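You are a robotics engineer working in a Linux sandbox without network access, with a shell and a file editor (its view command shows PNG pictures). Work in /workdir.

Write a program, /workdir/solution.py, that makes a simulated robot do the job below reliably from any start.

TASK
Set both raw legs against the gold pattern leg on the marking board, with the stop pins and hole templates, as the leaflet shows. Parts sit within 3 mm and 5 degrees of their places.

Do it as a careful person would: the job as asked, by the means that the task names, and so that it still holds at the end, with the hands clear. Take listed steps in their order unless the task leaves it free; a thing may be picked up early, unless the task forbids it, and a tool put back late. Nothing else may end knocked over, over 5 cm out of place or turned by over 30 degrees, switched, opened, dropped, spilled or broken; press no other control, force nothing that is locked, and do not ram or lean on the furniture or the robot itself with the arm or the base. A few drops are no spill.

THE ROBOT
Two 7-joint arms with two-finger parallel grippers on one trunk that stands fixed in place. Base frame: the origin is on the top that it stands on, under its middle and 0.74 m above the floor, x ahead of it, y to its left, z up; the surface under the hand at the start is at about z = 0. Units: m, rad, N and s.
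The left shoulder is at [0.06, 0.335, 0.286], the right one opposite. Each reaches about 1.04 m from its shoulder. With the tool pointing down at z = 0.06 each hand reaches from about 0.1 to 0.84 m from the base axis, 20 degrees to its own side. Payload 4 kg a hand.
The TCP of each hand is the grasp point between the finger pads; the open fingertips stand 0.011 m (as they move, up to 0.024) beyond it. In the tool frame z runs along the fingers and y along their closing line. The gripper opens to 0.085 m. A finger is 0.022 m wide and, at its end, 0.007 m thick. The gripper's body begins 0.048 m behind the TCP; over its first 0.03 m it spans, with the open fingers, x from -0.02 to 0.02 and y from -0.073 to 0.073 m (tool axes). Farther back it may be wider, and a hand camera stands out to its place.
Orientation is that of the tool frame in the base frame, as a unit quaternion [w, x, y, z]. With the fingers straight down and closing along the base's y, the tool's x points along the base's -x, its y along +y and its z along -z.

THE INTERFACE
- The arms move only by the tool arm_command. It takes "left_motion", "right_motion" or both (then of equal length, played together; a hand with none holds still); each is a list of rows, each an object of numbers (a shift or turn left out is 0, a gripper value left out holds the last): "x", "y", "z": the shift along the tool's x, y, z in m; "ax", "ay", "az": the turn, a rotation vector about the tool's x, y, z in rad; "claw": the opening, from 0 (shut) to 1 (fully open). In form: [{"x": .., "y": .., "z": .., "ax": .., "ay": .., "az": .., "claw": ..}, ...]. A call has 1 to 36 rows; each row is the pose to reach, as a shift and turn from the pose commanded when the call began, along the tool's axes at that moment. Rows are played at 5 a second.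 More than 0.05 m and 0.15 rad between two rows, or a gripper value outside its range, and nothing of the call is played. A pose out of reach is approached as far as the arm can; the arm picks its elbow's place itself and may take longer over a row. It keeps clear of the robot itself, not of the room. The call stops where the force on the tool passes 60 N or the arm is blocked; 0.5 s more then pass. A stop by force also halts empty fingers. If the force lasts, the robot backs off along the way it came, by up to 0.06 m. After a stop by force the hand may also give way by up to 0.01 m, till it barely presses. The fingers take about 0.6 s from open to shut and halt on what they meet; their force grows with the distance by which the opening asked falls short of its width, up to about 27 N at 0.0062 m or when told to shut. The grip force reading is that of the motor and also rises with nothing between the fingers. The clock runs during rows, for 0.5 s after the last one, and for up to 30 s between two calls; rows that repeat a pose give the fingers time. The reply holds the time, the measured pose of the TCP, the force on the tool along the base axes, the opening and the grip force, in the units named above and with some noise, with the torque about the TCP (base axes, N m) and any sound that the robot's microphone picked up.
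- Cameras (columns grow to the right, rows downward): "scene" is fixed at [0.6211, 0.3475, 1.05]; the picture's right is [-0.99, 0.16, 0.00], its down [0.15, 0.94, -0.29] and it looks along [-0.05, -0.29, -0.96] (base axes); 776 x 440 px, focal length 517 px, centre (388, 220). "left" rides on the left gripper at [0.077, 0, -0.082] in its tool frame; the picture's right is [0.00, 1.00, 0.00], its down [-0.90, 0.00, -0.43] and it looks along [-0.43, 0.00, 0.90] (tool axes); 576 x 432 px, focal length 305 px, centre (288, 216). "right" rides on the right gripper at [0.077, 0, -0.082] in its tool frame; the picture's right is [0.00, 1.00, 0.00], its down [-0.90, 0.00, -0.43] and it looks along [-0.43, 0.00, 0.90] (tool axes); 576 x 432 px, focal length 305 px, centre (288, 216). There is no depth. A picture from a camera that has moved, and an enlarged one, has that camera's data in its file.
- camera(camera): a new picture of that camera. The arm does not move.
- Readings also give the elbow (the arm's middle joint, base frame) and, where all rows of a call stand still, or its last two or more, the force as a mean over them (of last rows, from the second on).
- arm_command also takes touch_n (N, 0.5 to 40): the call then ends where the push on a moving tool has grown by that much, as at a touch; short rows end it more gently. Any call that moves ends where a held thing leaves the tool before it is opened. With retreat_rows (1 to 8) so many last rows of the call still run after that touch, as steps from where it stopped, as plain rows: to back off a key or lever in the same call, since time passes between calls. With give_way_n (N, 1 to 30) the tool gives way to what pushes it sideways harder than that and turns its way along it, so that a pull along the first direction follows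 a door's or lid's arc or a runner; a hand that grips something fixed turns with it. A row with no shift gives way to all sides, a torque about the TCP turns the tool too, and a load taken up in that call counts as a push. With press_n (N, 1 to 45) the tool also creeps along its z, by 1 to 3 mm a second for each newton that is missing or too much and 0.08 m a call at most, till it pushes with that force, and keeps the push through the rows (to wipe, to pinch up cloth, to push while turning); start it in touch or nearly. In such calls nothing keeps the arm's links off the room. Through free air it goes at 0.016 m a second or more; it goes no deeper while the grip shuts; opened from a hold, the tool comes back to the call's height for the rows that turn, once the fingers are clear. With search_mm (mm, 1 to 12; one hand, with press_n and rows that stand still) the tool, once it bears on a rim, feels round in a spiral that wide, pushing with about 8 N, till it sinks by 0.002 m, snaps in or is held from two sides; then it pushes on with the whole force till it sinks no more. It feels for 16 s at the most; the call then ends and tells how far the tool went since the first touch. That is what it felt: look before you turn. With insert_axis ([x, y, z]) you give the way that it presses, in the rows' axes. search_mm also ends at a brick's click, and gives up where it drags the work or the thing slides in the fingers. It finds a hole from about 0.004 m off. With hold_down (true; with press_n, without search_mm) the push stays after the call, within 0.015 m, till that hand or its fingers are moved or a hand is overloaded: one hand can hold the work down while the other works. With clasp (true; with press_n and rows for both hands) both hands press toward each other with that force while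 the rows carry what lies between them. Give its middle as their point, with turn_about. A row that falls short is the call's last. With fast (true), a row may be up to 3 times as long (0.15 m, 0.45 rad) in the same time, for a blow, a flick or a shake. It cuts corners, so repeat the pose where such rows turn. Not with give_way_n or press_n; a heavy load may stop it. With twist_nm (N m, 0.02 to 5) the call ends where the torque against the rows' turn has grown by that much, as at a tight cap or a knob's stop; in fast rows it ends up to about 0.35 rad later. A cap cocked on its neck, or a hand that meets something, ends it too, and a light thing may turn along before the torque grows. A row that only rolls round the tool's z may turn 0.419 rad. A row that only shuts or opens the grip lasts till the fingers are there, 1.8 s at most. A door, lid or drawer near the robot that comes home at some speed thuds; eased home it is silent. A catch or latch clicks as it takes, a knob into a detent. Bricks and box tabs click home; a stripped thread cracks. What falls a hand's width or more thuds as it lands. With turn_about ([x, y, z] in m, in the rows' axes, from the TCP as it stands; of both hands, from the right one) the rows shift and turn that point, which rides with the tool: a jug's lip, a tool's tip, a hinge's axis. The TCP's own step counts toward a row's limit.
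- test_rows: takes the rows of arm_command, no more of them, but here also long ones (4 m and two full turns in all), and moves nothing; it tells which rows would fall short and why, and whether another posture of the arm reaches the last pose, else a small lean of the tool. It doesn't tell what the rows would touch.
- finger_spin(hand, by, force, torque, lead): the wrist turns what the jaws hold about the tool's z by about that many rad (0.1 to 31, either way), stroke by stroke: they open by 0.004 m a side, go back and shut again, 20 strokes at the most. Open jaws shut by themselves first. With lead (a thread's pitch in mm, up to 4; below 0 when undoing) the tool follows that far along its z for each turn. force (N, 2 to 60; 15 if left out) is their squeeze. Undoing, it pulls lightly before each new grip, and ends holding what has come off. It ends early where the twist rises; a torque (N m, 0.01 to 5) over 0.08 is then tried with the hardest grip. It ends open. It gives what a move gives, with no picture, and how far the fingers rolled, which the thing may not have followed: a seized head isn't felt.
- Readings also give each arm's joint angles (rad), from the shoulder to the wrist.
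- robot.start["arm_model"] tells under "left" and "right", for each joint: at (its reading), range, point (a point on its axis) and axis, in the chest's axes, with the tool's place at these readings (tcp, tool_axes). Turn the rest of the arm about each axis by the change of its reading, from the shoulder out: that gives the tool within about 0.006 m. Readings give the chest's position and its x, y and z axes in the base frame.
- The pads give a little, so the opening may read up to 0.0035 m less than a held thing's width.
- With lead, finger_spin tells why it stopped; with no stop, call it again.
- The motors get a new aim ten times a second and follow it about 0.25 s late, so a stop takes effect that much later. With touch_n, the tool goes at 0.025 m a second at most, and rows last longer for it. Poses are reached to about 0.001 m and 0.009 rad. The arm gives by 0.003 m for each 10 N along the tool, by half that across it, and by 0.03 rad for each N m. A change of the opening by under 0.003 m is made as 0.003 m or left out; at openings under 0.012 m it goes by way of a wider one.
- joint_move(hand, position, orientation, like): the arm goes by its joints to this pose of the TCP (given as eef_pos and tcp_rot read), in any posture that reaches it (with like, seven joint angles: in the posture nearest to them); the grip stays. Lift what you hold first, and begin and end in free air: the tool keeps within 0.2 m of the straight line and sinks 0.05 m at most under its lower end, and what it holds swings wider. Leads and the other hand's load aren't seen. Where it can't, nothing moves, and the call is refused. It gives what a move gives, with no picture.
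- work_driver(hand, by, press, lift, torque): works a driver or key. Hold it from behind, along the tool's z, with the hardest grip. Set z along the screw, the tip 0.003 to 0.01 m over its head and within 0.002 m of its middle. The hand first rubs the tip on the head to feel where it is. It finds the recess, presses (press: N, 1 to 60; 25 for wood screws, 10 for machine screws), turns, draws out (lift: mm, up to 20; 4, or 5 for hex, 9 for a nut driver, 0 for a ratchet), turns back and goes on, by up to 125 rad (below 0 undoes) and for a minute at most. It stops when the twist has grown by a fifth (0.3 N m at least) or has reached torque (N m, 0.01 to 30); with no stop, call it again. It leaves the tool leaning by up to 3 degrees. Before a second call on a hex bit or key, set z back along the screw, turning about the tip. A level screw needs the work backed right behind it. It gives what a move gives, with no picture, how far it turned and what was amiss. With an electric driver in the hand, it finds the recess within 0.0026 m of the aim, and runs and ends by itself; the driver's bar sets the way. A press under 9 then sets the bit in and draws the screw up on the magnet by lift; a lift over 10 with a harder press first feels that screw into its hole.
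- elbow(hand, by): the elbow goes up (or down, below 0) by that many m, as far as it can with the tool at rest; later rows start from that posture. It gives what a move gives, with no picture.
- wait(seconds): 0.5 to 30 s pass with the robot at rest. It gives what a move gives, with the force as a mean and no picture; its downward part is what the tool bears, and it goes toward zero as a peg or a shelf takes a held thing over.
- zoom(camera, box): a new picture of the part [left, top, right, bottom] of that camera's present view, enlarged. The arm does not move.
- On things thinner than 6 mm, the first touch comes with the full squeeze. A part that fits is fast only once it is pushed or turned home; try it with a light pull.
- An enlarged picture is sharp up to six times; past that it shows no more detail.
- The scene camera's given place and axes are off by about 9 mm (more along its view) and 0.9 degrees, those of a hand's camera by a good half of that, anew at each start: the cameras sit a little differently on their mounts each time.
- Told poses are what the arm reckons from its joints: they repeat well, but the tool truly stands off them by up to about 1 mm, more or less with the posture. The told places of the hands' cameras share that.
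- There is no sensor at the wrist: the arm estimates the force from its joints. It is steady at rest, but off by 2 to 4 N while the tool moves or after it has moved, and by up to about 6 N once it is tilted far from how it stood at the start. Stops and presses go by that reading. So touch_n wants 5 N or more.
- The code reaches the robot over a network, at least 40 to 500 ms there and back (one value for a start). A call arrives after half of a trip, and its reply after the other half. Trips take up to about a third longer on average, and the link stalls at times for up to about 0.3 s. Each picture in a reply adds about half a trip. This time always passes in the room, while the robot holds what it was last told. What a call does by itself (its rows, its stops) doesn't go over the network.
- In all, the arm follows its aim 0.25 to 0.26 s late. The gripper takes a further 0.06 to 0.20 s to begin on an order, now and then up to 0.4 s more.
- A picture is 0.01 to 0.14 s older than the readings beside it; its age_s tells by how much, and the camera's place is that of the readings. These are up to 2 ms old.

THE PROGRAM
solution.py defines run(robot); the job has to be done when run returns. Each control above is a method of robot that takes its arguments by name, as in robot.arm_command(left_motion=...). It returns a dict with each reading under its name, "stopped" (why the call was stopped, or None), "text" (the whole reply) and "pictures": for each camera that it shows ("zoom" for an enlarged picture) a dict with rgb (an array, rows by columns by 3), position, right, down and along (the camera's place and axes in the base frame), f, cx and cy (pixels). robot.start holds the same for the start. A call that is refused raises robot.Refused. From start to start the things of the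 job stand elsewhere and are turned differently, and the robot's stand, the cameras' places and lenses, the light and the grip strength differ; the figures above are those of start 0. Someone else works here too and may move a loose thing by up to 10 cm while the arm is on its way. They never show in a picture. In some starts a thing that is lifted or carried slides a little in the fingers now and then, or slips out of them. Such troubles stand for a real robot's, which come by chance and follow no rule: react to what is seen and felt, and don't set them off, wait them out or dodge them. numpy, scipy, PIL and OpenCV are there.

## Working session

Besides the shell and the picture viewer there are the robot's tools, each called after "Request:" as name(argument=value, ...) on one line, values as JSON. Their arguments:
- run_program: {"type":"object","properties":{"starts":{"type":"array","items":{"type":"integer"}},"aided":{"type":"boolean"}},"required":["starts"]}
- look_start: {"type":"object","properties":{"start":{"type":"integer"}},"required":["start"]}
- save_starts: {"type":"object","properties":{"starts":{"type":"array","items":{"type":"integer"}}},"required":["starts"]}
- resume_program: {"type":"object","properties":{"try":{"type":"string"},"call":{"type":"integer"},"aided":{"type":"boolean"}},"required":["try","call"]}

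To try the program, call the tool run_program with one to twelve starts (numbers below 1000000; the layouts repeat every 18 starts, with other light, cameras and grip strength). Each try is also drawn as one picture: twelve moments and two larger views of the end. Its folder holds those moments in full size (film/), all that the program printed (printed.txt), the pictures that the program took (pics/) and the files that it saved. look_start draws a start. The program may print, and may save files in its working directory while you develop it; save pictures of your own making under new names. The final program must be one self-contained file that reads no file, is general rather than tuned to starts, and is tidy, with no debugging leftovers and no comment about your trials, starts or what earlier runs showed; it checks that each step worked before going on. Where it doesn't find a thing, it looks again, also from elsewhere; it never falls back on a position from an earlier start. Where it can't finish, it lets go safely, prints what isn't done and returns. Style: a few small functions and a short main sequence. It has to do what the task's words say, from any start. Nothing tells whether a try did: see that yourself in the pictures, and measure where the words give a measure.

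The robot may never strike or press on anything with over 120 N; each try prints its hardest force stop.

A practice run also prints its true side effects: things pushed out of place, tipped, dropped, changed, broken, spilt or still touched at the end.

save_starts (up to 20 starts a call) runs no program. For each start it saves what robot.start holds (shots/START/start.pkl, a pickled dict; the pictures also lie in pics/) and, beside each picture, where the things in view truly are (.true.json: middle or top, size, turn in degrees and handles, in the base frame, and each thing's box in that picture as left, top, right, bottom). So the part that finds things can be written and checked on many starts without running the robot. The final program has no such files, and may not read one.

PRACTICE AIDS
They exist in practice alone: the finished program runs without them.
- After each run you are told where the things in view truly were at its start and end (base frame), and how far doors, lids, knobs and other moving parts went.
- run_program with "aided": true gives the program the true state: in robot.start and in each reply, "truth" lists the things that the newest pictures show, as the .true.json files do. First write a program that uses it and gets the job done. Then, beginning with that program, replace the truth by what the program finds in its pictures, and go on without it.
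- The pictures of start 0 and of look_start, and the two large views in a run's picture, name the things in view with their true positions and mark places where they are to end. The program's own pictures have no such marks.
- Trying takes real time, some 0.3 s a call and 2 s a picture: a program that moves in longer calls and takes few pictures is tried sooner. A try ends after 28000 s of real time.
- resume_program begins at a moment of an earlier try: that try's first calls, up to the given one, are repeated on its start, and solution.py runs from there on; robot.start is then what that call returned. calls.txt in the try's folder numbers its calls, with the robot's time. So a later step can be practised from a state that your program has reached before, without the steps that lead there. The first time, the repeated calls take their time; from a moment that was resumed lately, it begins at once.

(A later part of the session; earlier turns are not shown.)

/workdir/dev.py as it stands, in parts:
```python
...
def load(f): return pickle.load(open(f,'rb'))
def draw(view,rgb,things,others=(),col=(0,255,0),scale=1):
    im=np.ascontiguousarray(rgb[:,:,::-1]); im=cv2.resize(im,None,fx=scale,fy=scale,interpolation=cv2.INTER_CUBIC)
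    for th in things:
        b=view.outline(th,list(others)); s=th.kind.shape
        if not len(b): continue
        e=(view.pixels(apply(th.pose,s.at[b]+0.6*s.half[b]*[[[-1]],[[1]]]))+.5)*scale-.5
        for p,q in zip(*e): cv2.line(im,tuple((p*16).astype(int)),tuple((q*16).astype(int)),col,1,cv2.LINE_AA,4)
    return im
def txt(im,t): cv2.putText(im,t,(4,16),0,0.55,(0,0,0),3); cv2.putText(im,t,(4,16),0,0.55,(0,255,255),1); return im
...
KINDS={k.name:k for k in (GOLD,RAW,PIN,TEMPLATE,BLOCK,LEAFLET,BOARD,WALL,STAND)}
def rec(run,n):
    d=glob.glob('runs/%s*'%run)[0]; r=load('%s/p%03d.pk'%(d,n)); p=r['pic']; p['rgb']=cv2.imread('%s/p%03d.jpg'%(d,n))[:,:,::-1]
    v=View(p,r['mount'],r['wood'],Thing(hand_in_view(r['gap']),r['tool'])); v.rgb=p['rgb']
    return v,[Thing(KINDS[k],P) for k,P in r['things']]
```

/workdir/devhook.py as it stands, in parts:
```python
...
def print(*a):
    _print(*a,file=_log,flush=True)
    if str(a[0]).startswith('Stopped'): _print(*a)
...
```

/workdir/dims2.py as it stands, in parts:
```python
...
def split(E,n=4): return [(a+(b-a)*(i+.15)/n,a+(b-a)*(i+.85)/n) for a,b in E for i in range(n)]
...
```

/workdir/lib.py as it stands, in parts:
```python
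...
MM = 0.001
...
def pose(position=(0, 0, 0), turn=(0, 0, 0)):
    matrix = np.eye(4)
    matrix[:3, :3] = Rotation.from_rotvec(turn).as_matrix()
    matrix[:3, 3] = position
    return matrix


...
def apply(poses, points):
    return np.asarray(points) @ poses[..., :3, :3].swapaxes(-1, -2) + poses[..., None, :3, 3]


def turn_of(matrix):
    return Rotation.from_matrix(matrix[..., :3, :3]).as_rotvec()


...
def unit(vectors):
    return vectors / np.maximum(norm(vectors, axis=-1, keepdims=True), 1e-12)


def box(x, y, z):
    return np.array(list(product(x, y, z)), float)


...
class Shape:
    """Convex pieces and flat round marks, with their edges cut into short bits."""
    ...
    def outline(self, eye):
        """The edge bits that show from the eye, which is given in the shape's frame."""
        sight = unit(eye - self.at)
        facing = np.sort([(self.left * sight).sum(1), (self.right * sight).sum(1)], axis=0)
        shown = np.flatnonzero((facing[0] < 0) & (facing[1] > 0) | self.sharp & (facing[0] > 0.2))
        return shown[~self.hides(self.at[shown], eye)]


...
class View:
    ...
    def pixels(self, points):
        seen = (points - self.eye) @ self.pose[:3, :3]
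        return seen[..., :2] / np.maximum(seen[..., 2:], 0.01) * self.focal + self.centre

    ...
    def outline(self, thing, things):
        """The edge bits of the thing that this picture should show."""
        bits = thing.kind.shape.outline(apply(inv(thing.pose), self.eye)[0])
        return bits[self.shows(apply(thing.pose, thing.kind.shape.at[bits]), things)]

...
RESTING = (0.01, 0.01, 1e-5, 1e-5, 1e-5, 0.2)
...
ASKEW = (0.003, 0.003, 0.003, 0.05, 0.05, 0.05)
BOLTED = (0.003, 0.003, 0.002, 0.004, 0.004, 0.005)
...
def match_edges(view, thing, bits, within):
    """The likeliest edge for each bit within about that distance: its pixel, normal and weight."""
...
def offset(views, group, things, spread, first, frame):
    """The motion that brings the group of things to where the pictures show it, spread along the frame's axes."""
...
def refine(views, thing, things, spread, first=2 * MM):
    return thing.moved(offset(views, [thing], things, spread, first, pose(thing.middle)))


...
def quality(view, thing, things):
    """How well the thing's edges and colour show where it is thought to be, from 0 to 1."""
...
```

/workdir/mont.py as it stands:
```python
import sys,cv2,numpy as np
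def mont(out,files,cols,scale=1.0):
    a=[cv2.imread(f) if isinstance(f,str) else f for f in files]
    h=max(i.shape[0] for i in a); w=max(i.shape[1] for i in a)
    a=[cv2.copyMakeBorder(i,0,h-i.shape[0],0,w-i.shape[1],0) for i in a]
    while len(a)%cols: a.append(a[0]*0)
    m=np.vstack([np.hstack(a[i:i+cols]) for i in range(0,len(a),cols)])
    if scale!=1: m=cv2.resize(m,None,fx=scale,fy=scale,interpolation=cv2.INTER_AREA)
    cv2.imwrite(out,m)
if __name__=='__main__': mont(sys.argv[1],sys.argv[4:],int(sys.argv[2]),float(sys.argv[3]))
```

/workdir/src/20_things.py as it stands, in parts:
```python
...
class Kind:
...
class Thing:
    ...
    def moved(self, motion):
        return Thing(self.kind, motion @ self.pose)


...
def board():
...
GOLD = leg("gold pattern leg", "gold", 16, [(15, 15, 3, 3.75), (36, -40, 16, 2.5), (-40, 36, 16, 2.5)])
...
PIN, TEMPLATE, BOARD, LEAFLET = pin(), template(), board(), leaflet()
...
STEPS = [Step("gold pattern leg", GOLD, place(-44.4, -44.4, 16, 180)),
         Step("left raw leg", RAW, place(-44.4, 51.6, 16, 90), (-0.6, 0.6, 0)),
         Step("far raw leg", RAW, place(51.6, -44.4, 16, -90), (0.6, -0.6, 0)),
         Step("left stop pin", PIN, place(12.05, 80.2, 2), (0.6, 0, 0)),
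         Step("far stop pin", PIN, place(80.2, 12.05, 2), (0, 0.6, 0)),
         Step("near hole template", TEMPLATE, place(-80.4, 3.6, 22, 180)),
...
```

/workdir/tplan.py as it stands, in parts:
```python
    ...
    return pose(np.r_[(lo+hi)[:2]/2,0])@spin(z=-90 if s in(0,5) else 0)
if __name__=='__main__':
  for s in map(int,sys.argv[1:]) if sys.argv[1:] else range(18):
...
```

Request:
run_program(starts=[7])

```text
start 7: the program ran to its end; ended at 391 s after 216 calls; force stops 0; side effects: none; picture: runs/016_start7/film.png
truly, at the start (base frame, m): gold pattern leg middle [0.434, -0.224, 0.089], turned 14.0 degrees; raw leg middle [0.397, 0.175, 0.089], turned -163.0 degrees; stop pin middle [0.25, -0.189, 0.028], turned 111.0 degrees; hole template middle [0.139, -0.434, 0.011], turned 23.0 degrees; raw leg middle [0.4, 0.337, 0.089], turned 89.0 degrees; stop pin middle [0.154, -0.279, 0.028], turned -127.0 degrees; hole template middle [0.304, -0.445, 0.011], turned -24.0 degrees; leaflet middle [0.61, -0.033, 0.133], turned -90.0 degrees
truly, at the end (base frame, m): gold pattern leg middle [0.25, -0.09, 0.105], turned 180.0 degrees; raw leg middle [0.397, 0.175, 0.089], turned -163.0 degrees; stop pin middle [0.25, -0.189, 0.028], turned 111.0 degrees; hole template middle [0.139, -0.434, 0.011], turned 23.0 degrees; raw leg middle [0.25, 0.006, 0.105], turned 90.0 degrees; stop pin middle [0.154, -0.279, 0.028], turned -127.0 degrees; hole template middle [0.304, -0.445, 0.011], turned -24.0 degrees
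Stopped: no raw leg can be brought to its place. Not done: left raw leg, far raw leg, left stop pin, far stop pin, near hole template, right hole template
```

```bash
cd /workdir && cat runs/016_start7/log.txt | cut -c1-230
```

```text
  travel left [402. 126. 348.] tilt 0 elbow 9 t 26.9 call 6 cpu 0.2
    identify marking board [294. -35.  13.] p1/2 OK marking board [297.6 -39.4  20.4] yaw -0.0 tilt 0.3 [0.73 0.73 0.73 0.5 ]
  travel right [  60. -580.  437.] tilt 0 elbow 44 t 34.4 call 10 cpu 0.3
  travel left [404.  49. 380.] tilt 0 elbow 2 t 36.7 call 11 cpu 0.1
  travel left [204. -73. 301.] tilt 0 elbow 44 t 47.8 call 17 cpu 0.4
calib left [3.4 0.8 7.2] [ 0.3 -5.9 -6.3] marking board [295.9 -44.1  13. ] yaw 0.2 tilt 0.0 wood [4.63 0.22 0.29]
  travel left [ 61. 580. 437.] tilt 0 elbow 58 t 62.6 call 24 cpu 0.5
  travel right [166.   3. 381.] tilt 0 elbow 10 t 76.6 call 28 cpu 0.5
  travel right [ 346. -130.  302.] tilt 0 elbow 11 t 86.8 call 33 cpu 0.3
calib right [ 0.5  3.8 -6.5] [6.  4.2 1.2] marking board [294.6 -45.5  13. ] yaw 0.1 tilt 0.0 wood [4.66 0.21 0.3 ]
  travel right [488. -25. 320.] tilt 30 elbow 35 t 89.9 call 36 cpu 0.1
    identify leaflet [611. -68.  15.] p11/12 OK leaflet [608.3 -33.9 132.5] yaw 0.5 tilt 0.0 [0.9  0.9  0.9  0.56]
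    identify gold pattern leg [ 443. -240.   15.] p11/13 OK gold pattern leg [ 434.2 -223.2   89. ] yaw 14.1 tilt 0.0 [0.67 0.67 0.67 0.67]
    identify raw leg [396. -63.  15.] p11/14 no [0. 0. 0. 0.]
    identify stop pin [ 418. -256.   15.] p11/15 no []
    identify stop pin [421. -97.  15.] p11/16 no []
    identify stop pin [421.  26.  15.] p11/17 no []
    identify stop pin [421.  53.  15.] p11/18 no []
    identify stop pin [421.  41.  15.] p11/19 no []
    identify stop pin [421. -52.  15.] p11/20 no []
    identify stop pin [421. -19.  15.] p11/21 no [0.23]
  travel right [439. -25. 321.] tilt 30 elbow 31 t 100.4 call 48 cpu 0.1
    locate ok gold pattern leg [ 434.4 -223.3   89. ] yaw 13.6 tilt 0.0 [ 0.2 -0.1 -0. ] mm [-0.  -0.  -0.5] deg p22:0.82
    identify raw leg [ 365. -109.   15.] p22/23 no [0. 0. 0. 0.]
    identify stop pin [ 416. -256.   15.] p22/24 no []
    identify stop pin [419.  50.  15.] p22/25 no []
    identify stop pin [419.  -7.  15.] p22/26 no []
    identify stop pin [419.  26.  15.] p22/27 no []
    identify stop pin [ 419. -130.   15.] p22/28 no []
    identify stop pin [419. -40.  15.] p22/29 no []
    identify stop pin [419. -73.  15.] p22/30 no []
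  travel right [ 284. -287.  320.] tilt 30 elbow 14 t 111.6 call 59 cpu 0.1
    identify pin block [ 243. -629.   11.] p31/32 no [0.01 0.01 0.01 0.01]
    identify pin block [  53. -648.   11.] p31/33 no [0.01 0.   0.   0.  ]
    identify pin block [ 229. -276.   11.] p31/34 OK pin block [ 230.  -281.1   11. ] yaw 90.0 tilt 0.0 [0.77 0.77 0.77 0.77]
    identify hole template [ 138. -427.   11.] p31/35 OK hole template [ 139.7 -434.5   11. ] yaw 22.5 tilt 0.0 [0.91 0.91 0.91 0.91]
    identify hole template [ 309. -436.   11.] p31/36 OK hole template [ 304.2 -445.2   11. ] yaw -24.1 tilt 0.0 [0.9  0.9  0.9  0.73]
    identify stop pin [ 230. -306.   30.] p31/37 no [0.08 0.08 0.05 0.  ]
    identify stop pin [ 230. -256.   30.] p31/38 no [0.01 0.01 0.01 0.01]
    identify stop pin [ 156. -280.   15.] p31/39 OK stop pin [ 154.1 -280.3   28. ] yaw 32.0 tilt 0.0 [0.8  0.8  0.79 0.79]
    identify stop pin [ 261. -175.   15.] p31/40 OK stop pin [ 249.9 -190.1   28. ] yaw 12.0 tilt 0.0 [0.58 0.58 0.58 0.57]
  travel right [  60. -580.  436.] tilt 0 elbow 3 t 134.1 call 74 cpu 0.5
  travel left [264. 203. 320.] tilt 30 elbow 7 t 145.2 call 77 cpu 0.6
    identify raw leg [398. 181.  15.] p41/42 OK raw leg [397.1 176.   89. ] yaw -162.0 tilt 0.0 [0.64 0.64 0.64 0.64]
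    identify raw leg [407. 330.  15.] p41/43 OK raw leg [399.7 337.9  89. ] yaw 89.9 tilt 0.0 [0.58 0.57 0.54 0.52]
  travel left [ 328. -163.  321.] tilt 30 elbow 68 t 156.0 call 83 cpu 0.4
    locate ok gold pattern leg [ 435.3 -222.4   89. ] yaw 14.3 tilt 0.0 [ 0.9  0.9 -0. ] mm [-0.  -0.   0.8] deg p44:0.80
    locate ok hole template [ 306.4 -442.5   11. ] yaw -29.3 tilt 0.0 [ 2.3  2.8 -0. ] mm [-0.   0.  -5.3] deg p44:0.63
    locate ok stop pin [ 156.8 -279.4   28. ] yaw 33.5 tilt 0.0 [ 2.7  0.9 -0. ] mm [-0.   0.   1.6] deg p44:0.74
    locate LOST stop pin [ 252.7 -188.3   28. ] yaw 12.2 tilt 0.0 [ 2.7  1.8 -0. ] mm [-0.   0.   0.3] deg p44:0.44
    identify stop pin [ 230. -256.   30.] p44/45 no [0.03 0.03 0.03 0.03]
    identify stop pin [408. 198.  15.] p44/46 no [0.3  0.25]
    identify stop pin [375. 189.  15.] p44/47 no [0.31 0.31 0.28 0.28]
    identify stop pin [ 258. -177.   15.] p44/48 OK stop pin [ 252.9 -188.4   28. ] yaw 26.1 tilt 0.0 [0.58 0.58 0.58 0.57]
CHOOSE gold pattern leg direct right gold pattern leg [ 435.3 -222.4   89. ] yaw 14.3 tilt 0.0 cost 2.1 tilt 0/0 w16 cpu 0.5
  travel left [ 61. 580. 436.] tilt 0 elbow 56 t 173.7 call 92 cpu 1.0
      #93 [  59.9 -579.9  436.1] F [1.5, 1.5, 0.8] gap 29.6 
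  travel right [ 406. -272.  231.] tilt 0 elbow 50 t 184.0 call 96 cpu 0.6
    locate ok gold pattern leg [ 432.3 -222.9   89. ] yaw 14.2 tilt 0.0 [-3.  -0.5 -0. ] mm [ 0.  -0.  -0.2] deg p49:0.73 p50:0.71
      #99 [ 403.4 -271.5  205.1] F [1.7, 0.5, 1.3] gap 29.6 
    locate ok gold pattern leg [ 432.1 -223.    89. ] yaw 14.2 tilt 0.0 [-0.2 -0.1 -0. ] mm [ 0. -0.  0.] deg p51:0.71 p52:0.70
      #102 [ 403.5 -271.3  170.1] F [1.0, 0.4, 1.1] gap 29.6 
      #103 [ 403.8 -271.2  170.2] F [2.2, 1.2, 0.8] gap 16.0 
  travel right [290. -50. 220.] tilt 0 elbow 79 t 204.2 call 108 cpu 0.6
    sight load [-0.3  0.1 -3.8] mm [ 0.7 -0.2  0.2] deg board [-0.2 -0.6  0.1] mm [ 0.1 -0.1 -0. ] deg to go [  0.3   0.3 -30.5] mm [-0.4 -0.  -0.4] deg p54:0.84
      #111 [290.1 -49.1 206. ] F [1.1, 1.6, -6.2] gap 16.0 
    sight load [-0.3  0.1  0.2] mm [ 0.   0.1 -0. ] deg board [-0.3 -1.2 -0.4] mm [ 0.  -0.1  0. ] deg to go [ -0.3  -1.4 -16.8] mm [-0.2  0.1  0.1] deg p56:0.84
      #114 [290.  -50.  201.6] F [0.9, 1.8, -7.0] gap 16.0 
      #115 [289.9 -50.  201.6] F [0.7, 1.6, -7.0] gap 16.0 
      #116 [289.7 -49.9 186.9] F [-0.6, 0.2, -7.7] gap 16.0 
      #117 [290.2 -49.7 187.3] F [1.5, 0.2, -0.5] gap 31.6 
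SEAT gold pattern leg NO [-0.3 -1.4 -3.6] mm [0.2 0.1 0.2] deg p57:0.84 p58:0.83 goal gold pattern leg [250.3 -89.9 105. ] yaw -179.9 tilt 0.0
  travel right [ 294. -128.  320.] tilt 30 elbow 6 t 222.7 call 123 cpu 0.1
    locate ok raw leg [395.2 173.3  89. ] yaw -162.7 tilt 0.0 [-1.9 -2.8 -0. ] mm [ 0.   0.  -0.7] deg p59:0.76
CHOOSE gold pattern leg direct left gold pattern leg [250.  -91.3 101.4] yaw -179.7 tilt 0.2 cost 1.5 tilt 0/0 w16 cpu 0.2
  travel right [  60. -580.  436.] tilt 0 elbow 60 t 233.1 call 127 cpu 0.8
      #128 [ 61.  580.6 436.2] F [1.2, -1.3, 0.2] gap 30.4 
  travel left [290. -51. 242.] tilt 0 elbow 60 t 249.5 call 133 cpu 1.0
    locate ok gold pattern leg [252.4 -88.1 102.3] yaw -179.5 tilt 0.3 [2.5 3.2 0.8] mm [-0.3  0.2  0.2] deg p60:0.85 p61:0.90
      #136 [293.5 -47.3 217.9] F [1.1, -1.2, -0.1] gap 30.4 
    locate ok gold pattern leg [252.5 -88.1 102.2] yaw -179.5 tilt 0.4 [ 0.1  0.  -0. ] mm [0.  0.1 0. ] deg p62:0.83 p63:0.89
      #139 [292.6 -47.6 183.2] F [0.6, -1.0, 0.2] gap 30.4 
      #140 [292.6 -47.9 183.4] F [0.1, -2.6, 0.5] gap 16.0 
  travel left [290. -50. 220.] tilt 0 elbow 63 t 260.0 call 142 cpu 0.1
    sight load [ 1.8  1.7 -0.6] mm [ 0.2 -0.8  0.3] deg board [ 1.5  1.4 -0.8] mm [ 0.1 -0.   0.1] deg to go [ -0.5  -0.  -33.7] mm [ 0.   0.8 -0.2] deg p65:0.89
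      #145 [292.8 -50.7 203. ] F [1.0, -1.8, -7.1] gap 16.0 
    sight load [ 0.4 -0.1 -0.2] mm [-0.  -0.   0.1] deg board [ 1.4  1.3 -1.1] mm [ 0.1 -0.   0.1] deg to go [ -0.8   1.  -17.6] mm [ 0.3 -0.   0.1] deg p67:0.89
      #148 [291.9 -50.1 198.1] F [0.2, -0.6, -7.2] gap 16.0 
      #149 [292.  -50.1 198.1] F [0.3, -0.6, -7.2] gap 16.0 
      #150 [292.1 -50.7 184. ] F [0.3, 1.1, -7.3] gap 16.0 
      #151 [292.1 -50.7 184. ] F [0.2, 0.3, 0.0] gap 31.6 
SEAT gold pattern leg NO [ 0.7 -0.7 -2.4] mm [-0.1  0.4 -0. ] deg p68:0.83 p69:0.89 goal gold pattern leg [250.3 -89.9 105. ] yaw -179.9 tilt 0.0
  travel left [311. -38. 321.] tilt 30 elbow 54 t 275.0 call 155 cpu 0.1
    locate ok pin block [ 231.2 -277.5   11. ] yaw 89.5 tilt 0.0 [ 1.3  3.6 -0. ] mm [-0.   0.  -0.5] deg p70:0.74
    locate ok hole template [ 306.5 -442.    11. ] yaw -22.8 tilt 0.0 [ 0.1  0.4 -0. ] mm [-0.  -0.   6.5] deg p70:0.80
    locate ok stop pin [ 155.9 -276.8   28. ] yaw 36.0 tilt 0.0 [-0.9  2.6 -0. ] mm [-0.   0.   2.5] deg p70:0.75
    locate ok stop pin [ 251.6 -186.9   28. ] yaw 25.7 tilt 0.0 [-1.3  1.4 -0. ] mm [-0.   0.  -0.4] deg p70:0.66
CHOOSE gold pattern leg direct left gold pattern leg [251.  -90.7 102.6] yaw -179.9 tilt 0.4 cost 1.5 tilt 0/0 w16 cpu 0.2
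      #157 [311.1 -37.6 320.8] F [0.3, -0.5, 0.6] gap 31.6 
  travel left [292. -51. 243.] tilt 0 elbow 58 t 279.3 call 158 cpu 0.1
    locate ok gold pattern leg [252.6 -89.3 102.2] yaw -179.9 tilt 0.4 [ 1.6  1.4 -0.4] mm [-0.  -0.1  0.1] deg p71:0.83 p72:0.89
      #161 [292.8 -48.5 218.4] F [2.0, -0.2, -0.2] gap 31.6 
    locate ok gold pattern leg [252.2 -89.2 102. ] yaw -179.9 tilt 0.4 [-0.4  0.1 -0.2] mm [-0.  0. -0.] deg p73:0.84 p74:0.89
      #164 [293.  -48.9 182.7] F [0.2, 0.3, -0.2] gap 31.6 
      #165 [292.9 -49.5 183. ] F [0.8, -0.6, 0.0] gap 16.0 
  travel left [290. -50. 220.] tilt 1 elbow 62 t 289.9 call 167 cpu 0.1
    sight load [ 1.6 -0.3 -0.5] mm [-0.4 -0.9  0.2] deg board [ 1.3  1.1 -1. ] mm [ 0.1 -0.   0.1] deg to go [ -0.4   1.1 -34. ] mm [ 0.3  1.  -0.1] deg p76:0.89
      #170 [292.4 -50.  202.3] F [0.2, 0.0, -7.2] gap 16.0 
    sight load [0.8 0.1 0.4] mm [-0.  -0.2  0. ] deg board [ 1.4  1.3 -0.9] mm [ 0.1 -0.1  0.1] deg to go [  0.1   0.4 -17.3] mm [ 0.2  0.  -0.1] deg p78:0.89
      #173 [293. -50. 198.] F [0.3, -1.0, -6.0] gap 16.0 
      #174 [293.  -51.  197.3] F [0.5, -0.9, -6.0] gap 16.0 
      #175 [292.8 -49.8 184. ] F [0.6, -1.3, -7.1] gap 16.0 
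      #176 [292.7 -49.6 183.6] F [0.6, -0.5, 0.1] gap 31.6 
SEAT gold pattern leg YES [ 0.9 -0.2 -2. ] mm [-0.1  0.4 -0. ] deg p79:0.84 p80:0.90 goal gold pattern leg [250.3 -89.9 105. ] yaw -179.9 tilt 0.0
  travel left [373. 158. 320.] tilt 30 elbow 13 t 305.9 call 180 cpu 0.1
CHOOSE left raw leg direct left raw leg [399.7 337.9  89. ] yaw 89.9 tilt 0.0 cost 3.6 tilt 0/0 w16 cpu 0.3
      #182 [372.9 158.1 320.2] F [1.1, -2.1, 1.3] gap 31.6 
  travel left [440. 304. 231.] tilt 0 elbow 7 t 310.3 call 183 cpu 0.1
    locate ok raw leg [401.1 337.9  89. ] yaw 89.5 tilt 0.0 [ 1.3  0.  -0. ] mm [ 0.  -0.  -0.4] deg p82:0.52 p83:0.52
      #186 [440.  303.9 205.1] F [0.0, -1.1, 0.8] gap 31.6 
    locate ok raw leg [400.5 337.8  89. ] yaw 89.7 tilt 0.0 [-0.6 -0.2 -0. ] mm [ 0.  -0.   0.2] deg p84:0.53 p85:0.54
      #189 [440.2 304.1 169.6] F [1.4, 1.3, 0.6] gap 31.6 
      #190 [440.1 304.1 169.7] F [0.3, 1.2, 0.9] gap 16.0 
  travel left [283. -20. 220.] tilt 0 elbow 45 t 325.6 call 193 cpu 0.3
    sight load [ 1.2  0.1 -4.4] mm [-0.6 -0.7  0. ] deg board [ 0.7  1.8 -1.3] mm [-0.1 -0.3  0.1] deg to go [  6.7  -5.3 -31.1] mm [ 0.6  0.2 -0.2] deg p87:0.81
      #196 [286.7 -23.5 205.3] F [1.5, 0.6, -7.0] gap 16.0 
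    sight load [-0.  -0.4 -0.2] mm [-0.   0.   0.1] deg board [ 0.8  1.6 -1.6] mm [-0.  -0.3  0.1] deg to go [  4.   -4.3 -17.3] mm [-0.1 -0.1  0.3] deg p89:0.84
      #199 [287.3 -23.9 200.3] F [0.4, 0.4, -6.6] gap 16.0 
      #200 [289.9 -26.3 200.7] F [-0.2, 0.6, -7.8] gap 16.0 
      #201 [290.3 -27.2 185.9] F [0.6, 0.9, -7.5] gap 16.0 
      #202 [290.3 -27.2 186. ] F [0.4, 0.8, -0.7] gap 31.6 
SEAT left raw leg NO [-0.6  0.5 -2.4] mm [-0.3  0.  -0. ] deg p90:0.00 p91:0.00 goal raw leg [250.1   6.1 105. ] yaw 90.1 tilt 0.0
  travel left [372. 159. 320.] tilt 30 elbow 17 t 341.0 call 206 cpu 0.1
    identify raw leg [251.   8.  15.] p92/93 no [0.1  0.08 0.07]
    identify raw leg [391. 176.  15.] p92/94 no [0.19 0.17 0.   0.  ]
    identify raw leg [ 521. -160.   15.] p92/95 no []
  travel left [505.  13. 320.] tilt 30 elbow 36 t 349.6 call 211 cpu 0.1
    locate ok stop pin [ 254.1 -187.6   28. ] yaw 31.2 tilt 0.0 [ 2.4 -0.7 -0. ] mm [-0.   0.   5.5] deg p96:0.75
    identify raw leg [253.  12.  15.] p96/97 OK raw leg [248.9  -1.5  89. ] yaw 98.9 tilt 0.0 [0.57 0.4  0.   0.  ]
  !! choose no raw leg can be brought to its place 
Stopped: no raw leg can be brought to its place. Not done: left raw leg, far raw leg, left stop pin, far stop pin, near hole template, right hole template
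  travel left [ 61. 580. 438.] tilt 0 elbow 60 t 390.7 call 216 cpu 0.8
```

```bash
cd /workdir && cat >> dev.py <<'EOF'
def show(run,ns,cols=3,scale=1,out='v/a.png',plain=False):
    d=glob.glob('runs/%s*'%run)[0]; F=load(d+'/fits.pk'); ims=[]
    for n in ns:
        v,th=rec(run,n); fs=[f for f in F if f[0]==n]
        best={}
        for f in fs:
            key=(f[1],)+tuple((f[2][:2,3]/0.08).round())
            if key not in best or f[3]>best[key][3]: best[key]=f
        T=[Thing(KINDS[f[1]],f[2]) for f in best.values()]
        oth=[t for t in th if all(t.kind is not x.kind or norm(t.middle-x.middle)>0.02 for x in T)]
        ims.append(txt(draw(v,v.rgb,[] if plain else T,oth,scale=scale),'p%d '%n+' '.join('%.2f'%f[3] for f in best.values())))
    mont(out,ims,cols)
EOF
cat > sh.py <<'EOF'
import sys
from dev import *
a=sys.argv; o=dict(x.split('=') for x in a if '=' in x)
show(a[1],[int(x) for x in a[2:] if '=' not in x],int(o.get('c',3)),float(o.get('s',1)),plain='p' in o)
EOF
python3 sh.py 016_start7 54 58 69 83 89 91
```

```text
(no output)
```

View /workdir/v/a.png

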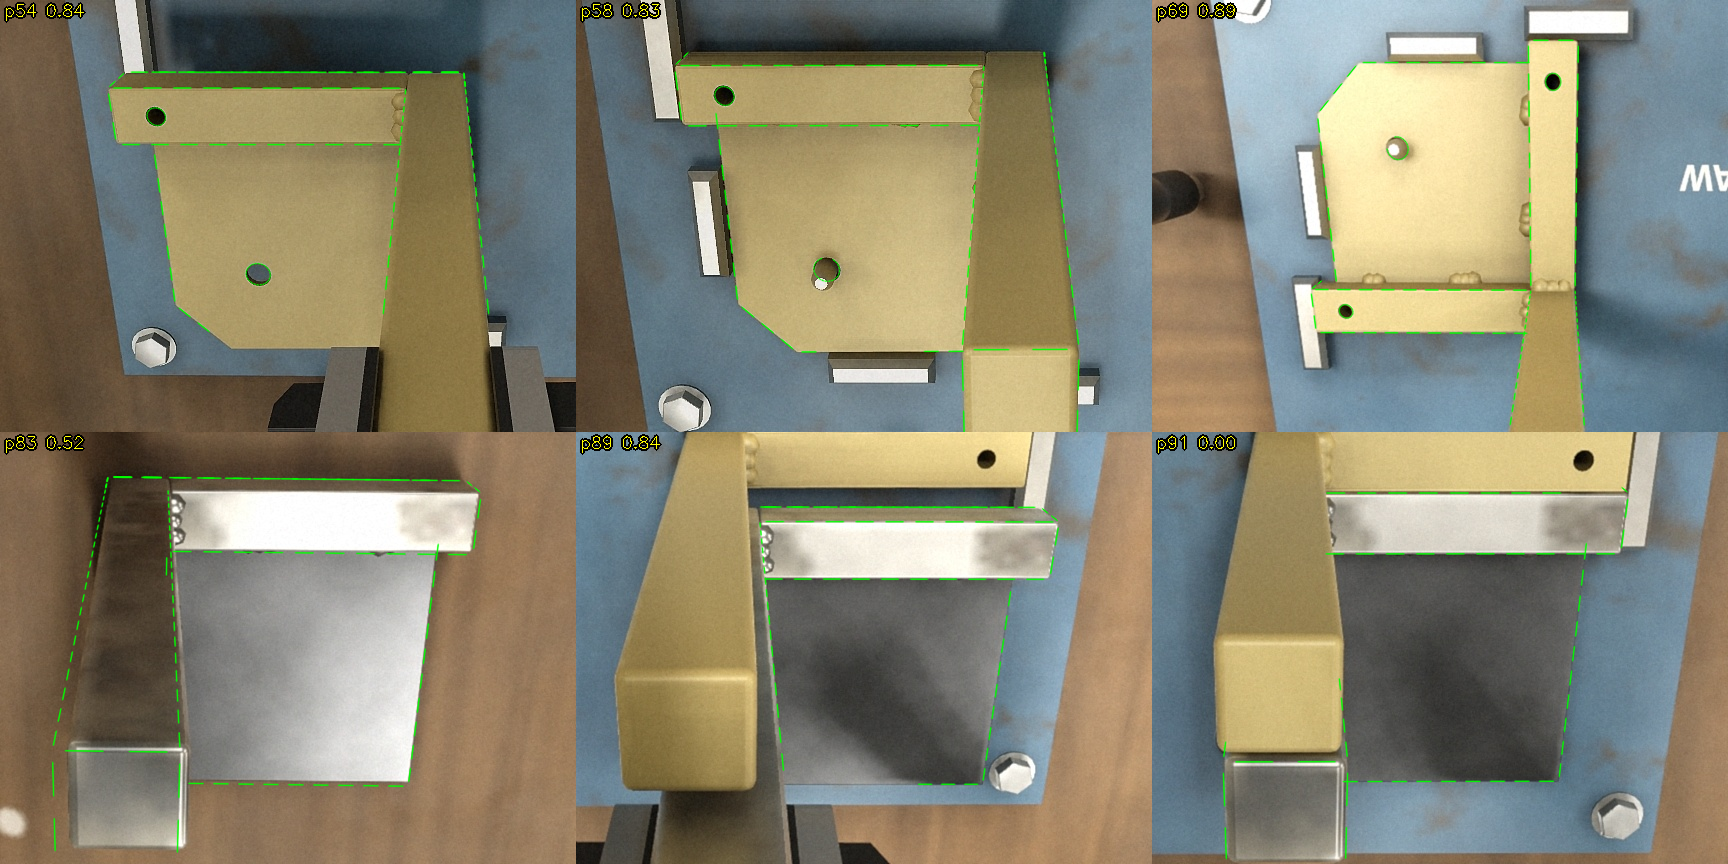

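```bash
cd /workdir && cat > t5.py <<'EOF'
from dev import *
def legk(cut,holes,e,pe):
    lo,hi,end,top=-48+e,-32-e,48-e,16-e
    plate = [(x, y, z) for x, y in [(lo, lo), (pe, lo), (pe, pe - cut), (pe - cut, pe), (lo, pe)] for z in (0, 3)]
    return Kind('x',Shape([box((lo, hi), (lo, hi), (0, 178-e)), box((lo, end), (lo, hi), (0, top)),box((lo, hi), (lo, end), (0, top)), np.array(plate, float)], holes),'gold' if holes else 'grey')
H=[(15, 15, 3, 3.75), (36, -40, 16, 2.5), (-40, 36, 16, 2.5)]
for e,pe in [(0,42),(0.15,42),(0.25,42),(0.35,42),(0.25,41.75),(0.35,41.75)]:
    G,R=legk(16,H,e,pe),legk(0,[],e,pe); print(e,pe)
    for ns,si in [((57,58),0),((68,69),0),((79,80),0),((90,91),1)]:
        vs=[rec('016_start7',n)[0] for n in ns]; th=rec('016_start7',ns[0])[1]; board=[t for t in th if t.kind is BOARD][0]
        goal=board.pose@STEPS[si].place; part=Thing([G,R][si],goal)
        seated=[Thing(G,board.pose@STEPS[0].place)] if si else []
        th=[t for t in th if t.kind is not GOLD]+seated
        D=offset(vs,[board]+seated,th+[part],BOLTED,3*MM,pose(goal[:3,3]))
        f=refine(vs,part.moved(D),th,ASKEW,3*MM); r=inv(D@goal)@f.pose
        print('   ',ns,'board',((D@goal)[:3,3]-goal[:3,3])*1000,'leg',r[:3,3]*1000,np.degrees(turn_of(r)),'q %.3f'%quality(vs[1],f,th))
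EOF
python3 t5.py
```

```text
0 42
    (57, 58) board [ 0.02  -0.957  0.485] leg [ 0.459  1.145 -3.595] [-0.173 -0.087  0.225] q 0.813
    (68, 69) board [ 1.254  1.43  -0.322] leg [-0.078  0.955 -2.494] [ 0.122 -0.41  -0.   ] q 0.883
    (79, 80) board [ 1.32   1.372 -0.284] leg [-0.338  0.432 -2.069] [ 0.138 -0.359 -0.032] q 0.889
    (90, 91) board [ 1.225  1.434 -0.543] leg [-0.013  0.536 -2.493] [-0.03   0.322 -0.016] q 0.000
0.15 42
    (57, 58) board [ 0.02  -0.957  0.485] leg [ 0.283  0.862 -2.882] [-0.125 -0.048  0.285] q 0.832
    (68, 69) board [ 1.253  1.427 -0.326] leg [-0.121  0.898 -2.104] [ 0.134  0.401 -0.004] q 0.872
    (79, 80) board [ 1.319  1.367 -0.297] leg [-0.387  0.365 -1.651] [0.138 0.436 0.002] q 0.879
    (90, 91) board [ 1.255  1.471 -0.458] leg [ 0.22   0.662 -3.052] [ 0.038  0.268 -0.026] q 0.000
0.25 42
    (57, 58) board [ 0.02  -0.957  0.485] leg [ 0.177  0.66  -2.403] [-0.048 -0.021  0.332] q 0.840
    (68, 69) board [ 1.253  1.427 -0.325] leg [-0.122  0.814 -1.563] [0.088 0.535 0.006] q 0.859
    (79, 80) board [ 1.319  1.367 -0.297] leg [-0.387  0.29  -1.181] [ 0.101  0.562 -0.014] q 0.867
    (90, 91) board [ 1.289  1.497 -0.419] leg [ 0.139  0.656 -2.888] [ 0.027  0.221 -0.103] q 0.000
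0.35 42
    (57, 58) board [ 0.02  -0.957  0.485] leg [ 0.103  0.482 -2.039] [-0.03  -0.024  0.343] q 0.822
    (68, 69) board [ 1.253  1.427 -0.325] leg [-0.119  0.681 -0.931] [0.04  0.675 0.01 ] q 0.832
    (79, 80) board [ 1.319  1.367 -0.297] leg [-0.383  0.158 -0.59 ] [ 0.053  0.695 -0.004] q 0.840
    (90, 91) board [ 1.318  1.526 -0.416] leg [-0.014  0.63  -2.614] [ 0.018  0.202 -0.236] q 0.000
0.25 41.75
    (57, 58) board [ 0.02  -0.957  0.485] leg [ 0.222  0.536 -1.761] [ 0.001 -0.029  0.311] q 0.841
    (68, 69) board [ 1.253  1.427 -0.325] leg [ 0.016  0.867 -1.08 ] [ 0.131  0.563 -0.049] q 0.857
    (79, 80) board [ 1.319  1.367 -0.297] leg [-0.226  0.325 -0.662] [ 0.123  0.568 -0.01 ] q 0.867
    (90, 91) board [ 1.294  1.478 -0.392] leg [ 0.053  0.755 -2.29 ] [ 0.049  0.161 -0.084] q 0.000
0.35 41.75
    (57, 58) board [ 0.02  -0.957  0.485] leg [ 0.114  0.321 -1.264] [ 0.043 -0.001  0.329] q 0.866
    (68, 69) board [ 1.253  1.427 -0.325] leg [ 0.017  0.741 -0.499] [ 0.077  0.695 -0.031] q 0.836
    (79, 80) board [ 1.319  1.367 -0.297] leg [-0.229  0.216 -0.122] [ 0.087  0.708 -0.029] q 0.849
    (90, 91) board [ 1.328  1.483 -0.351] leg [-0.097  0.709 -1.959] [ 0.025  0.139 -0.229] q 0.000
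```

```bash
cd /workdir && cat > t6.py <<'EOF'
from dev import *
def edges(view,thing,th):
    s=thing.kind.shape; bits=view.outline(thing,th)
    px,n,m,l=match_edges(view,thing,bits,0.4*MM); P=apply(thing.pose,s.at[bits])
    r=((px-view.pixels(P))*n).sum(1)/(view.focal/((P-view.eye)@view.pose[:3,2]))*1000
    out=view.pixels(apply(thing.pose,s.at[bits]+1e-4*(s.left[bits]+s.right[bits])))-view.pixels(P)
    core=np.sign(((view.pixels(P)-view.pixels(apply(thing.pose,s.inner[bits])))*n).sum(1))
    r*=core; d=unit(s.half[bits]); foot=s.at[bits]-d*(s.at[bits]*d).sum(1)[:,None]
    G={}
    for i in range(len(bits)):
        if m[i]>0.3 and norm(s.half[bits[i]])>0.0009: G.setdefault(('xyz'[abs(d[i]).argmax()],)+tuple((foot[i]*1000).round(1)+0),[]).append(r[i])
    return {k:(len(v),np.median(v)) for k,v in G.items() if len(v)>=2}
if __name__=='__main__':
    for ns,si in [((57,58),0),((68,69),0),((90,91),1)]:
        vs=[rec('016_start7',n)[0] for n in ns]; th=rec('016_start7',ns[0])[1]; board=[t for t in th if t.kind is BOARD][0]
        goal=board.pose@STEPS[si].place; part=Thing(STEPS[si].kind,goal)
        seated=[Thing(GOLD,board.pose@STEPS[0].place)] if si else []
        th=[t for t in th if t.kind is not GOLD]+seated
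        D=offset(vs,[board],th+[part],BOLTED,3*MM,pose(goal[:3,3]))
        f=refine(vs,part.moved(D),th,RESTING,2*MM); r=inv(D@goal)@f.pose
        print(ns,'leg',r[:3,3]*1000,np.degrees(turn_of(r)),'eye',apply(inv(f.pose),vs[1].eye)*1000)
        for k,v in sorted(edges(vs[1],f,th).items()): print('    ',k[0],np.array(k[1:]),v[0],'%.2f'%v[1])
        for k,v in sorted(edges(vs[0],board.moved(D),th+[f]).items()):
            if v[0]>8: print('    B ',k[0],np.array(k[1:]),v[0],'%.2f'%v[1])
EOF
python3 t6.py
```

```text
(57, 58) leg [-0.094  0.335  0.   ] [-0.    -0.     0.273] eye [[ -38.741 -119.885  319.062]]
     x [  0. -48.   0.] 28 0.01
     x [  0. -48.  16.] 10 -0.04
     x [  0. -32.  16.] 9 -0.25
     x [ 0. 42.  3.] 4 -0.05
     x [34. 34.  3.] 3 -0.74
     y [42.  0.  3.] 8 -0.37
     y [48.  0. 16.] 2 0.01
     z [-48. -48.   0.] 8 -0.54
     z [-32. -48.   0.] 20 0.01
     z [ 48. -48.   0.] 2 0.07
    B  x [  0.  119.1  16. ] 30 0.10
    B  y [-119.1    0.    16. ] 30 0.23
    B  y [119.1   0.   16. ] 30 0.18
(68, 69) leg [0.431 0.651 0.   ] [ 0.    -0.    -0.012] eye [[ 30.538 -42.955 303.856]]
     x [  0. -48.  16.] 10 -0.32
     x [  0. -32.  16.] 10 0.04
     x [ 0. 42.  3.] 8 -0.34
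     x [ 0. 48. 16.] 2 -0.65
     x [34. 34.  3.] 3 -0.58
     y [-48.   0.  16.] 10 -0.18
     y [-32.   0.  16.] 10 0.05
     y [42.  0.  3.] 7 -0.02
     z [-32. -48.   0.] 17 -0.30
     z [-32. -32.   0.] 15 -0.12
     z [-32.  48.   0.] 2 -0.09
    B  x [   0.  -119.1   16. ] 28 0.38
    B  x [  0.  119.1  16. ] 30 0.07
    B  y [-119.1    0.    16. ] 30 0.15
    B  y [119.1   0.   16. ] 13 0.51
(90, 91) leg [-1.03  -0.011  0.   ] [-0.     0.001 -0.174] eye [[-107.909  -37.499  304.315]]
     x [  0. -32. 178.] 2 -0.01
     x [ 0. 42.  3.] 9 -0.03
     x [ 0. 48. 16.] 2 0.04
     y [-48.   0.  16.] 6 0.05
     y [-48.   0. 178.] 2 -0.00
     y [-32.   0.  16.] 10 0.12
     y [42.  0.  3.] 9 -0.41
     z [-48. -48.   0.] 2 0.03
    B  x [  0.  119.1  16. ] 25 0.64
    B  y [-119.1    0.    16. ] 28 0.26
    B  y [119.1   0.   16. ] 28 0.14
```

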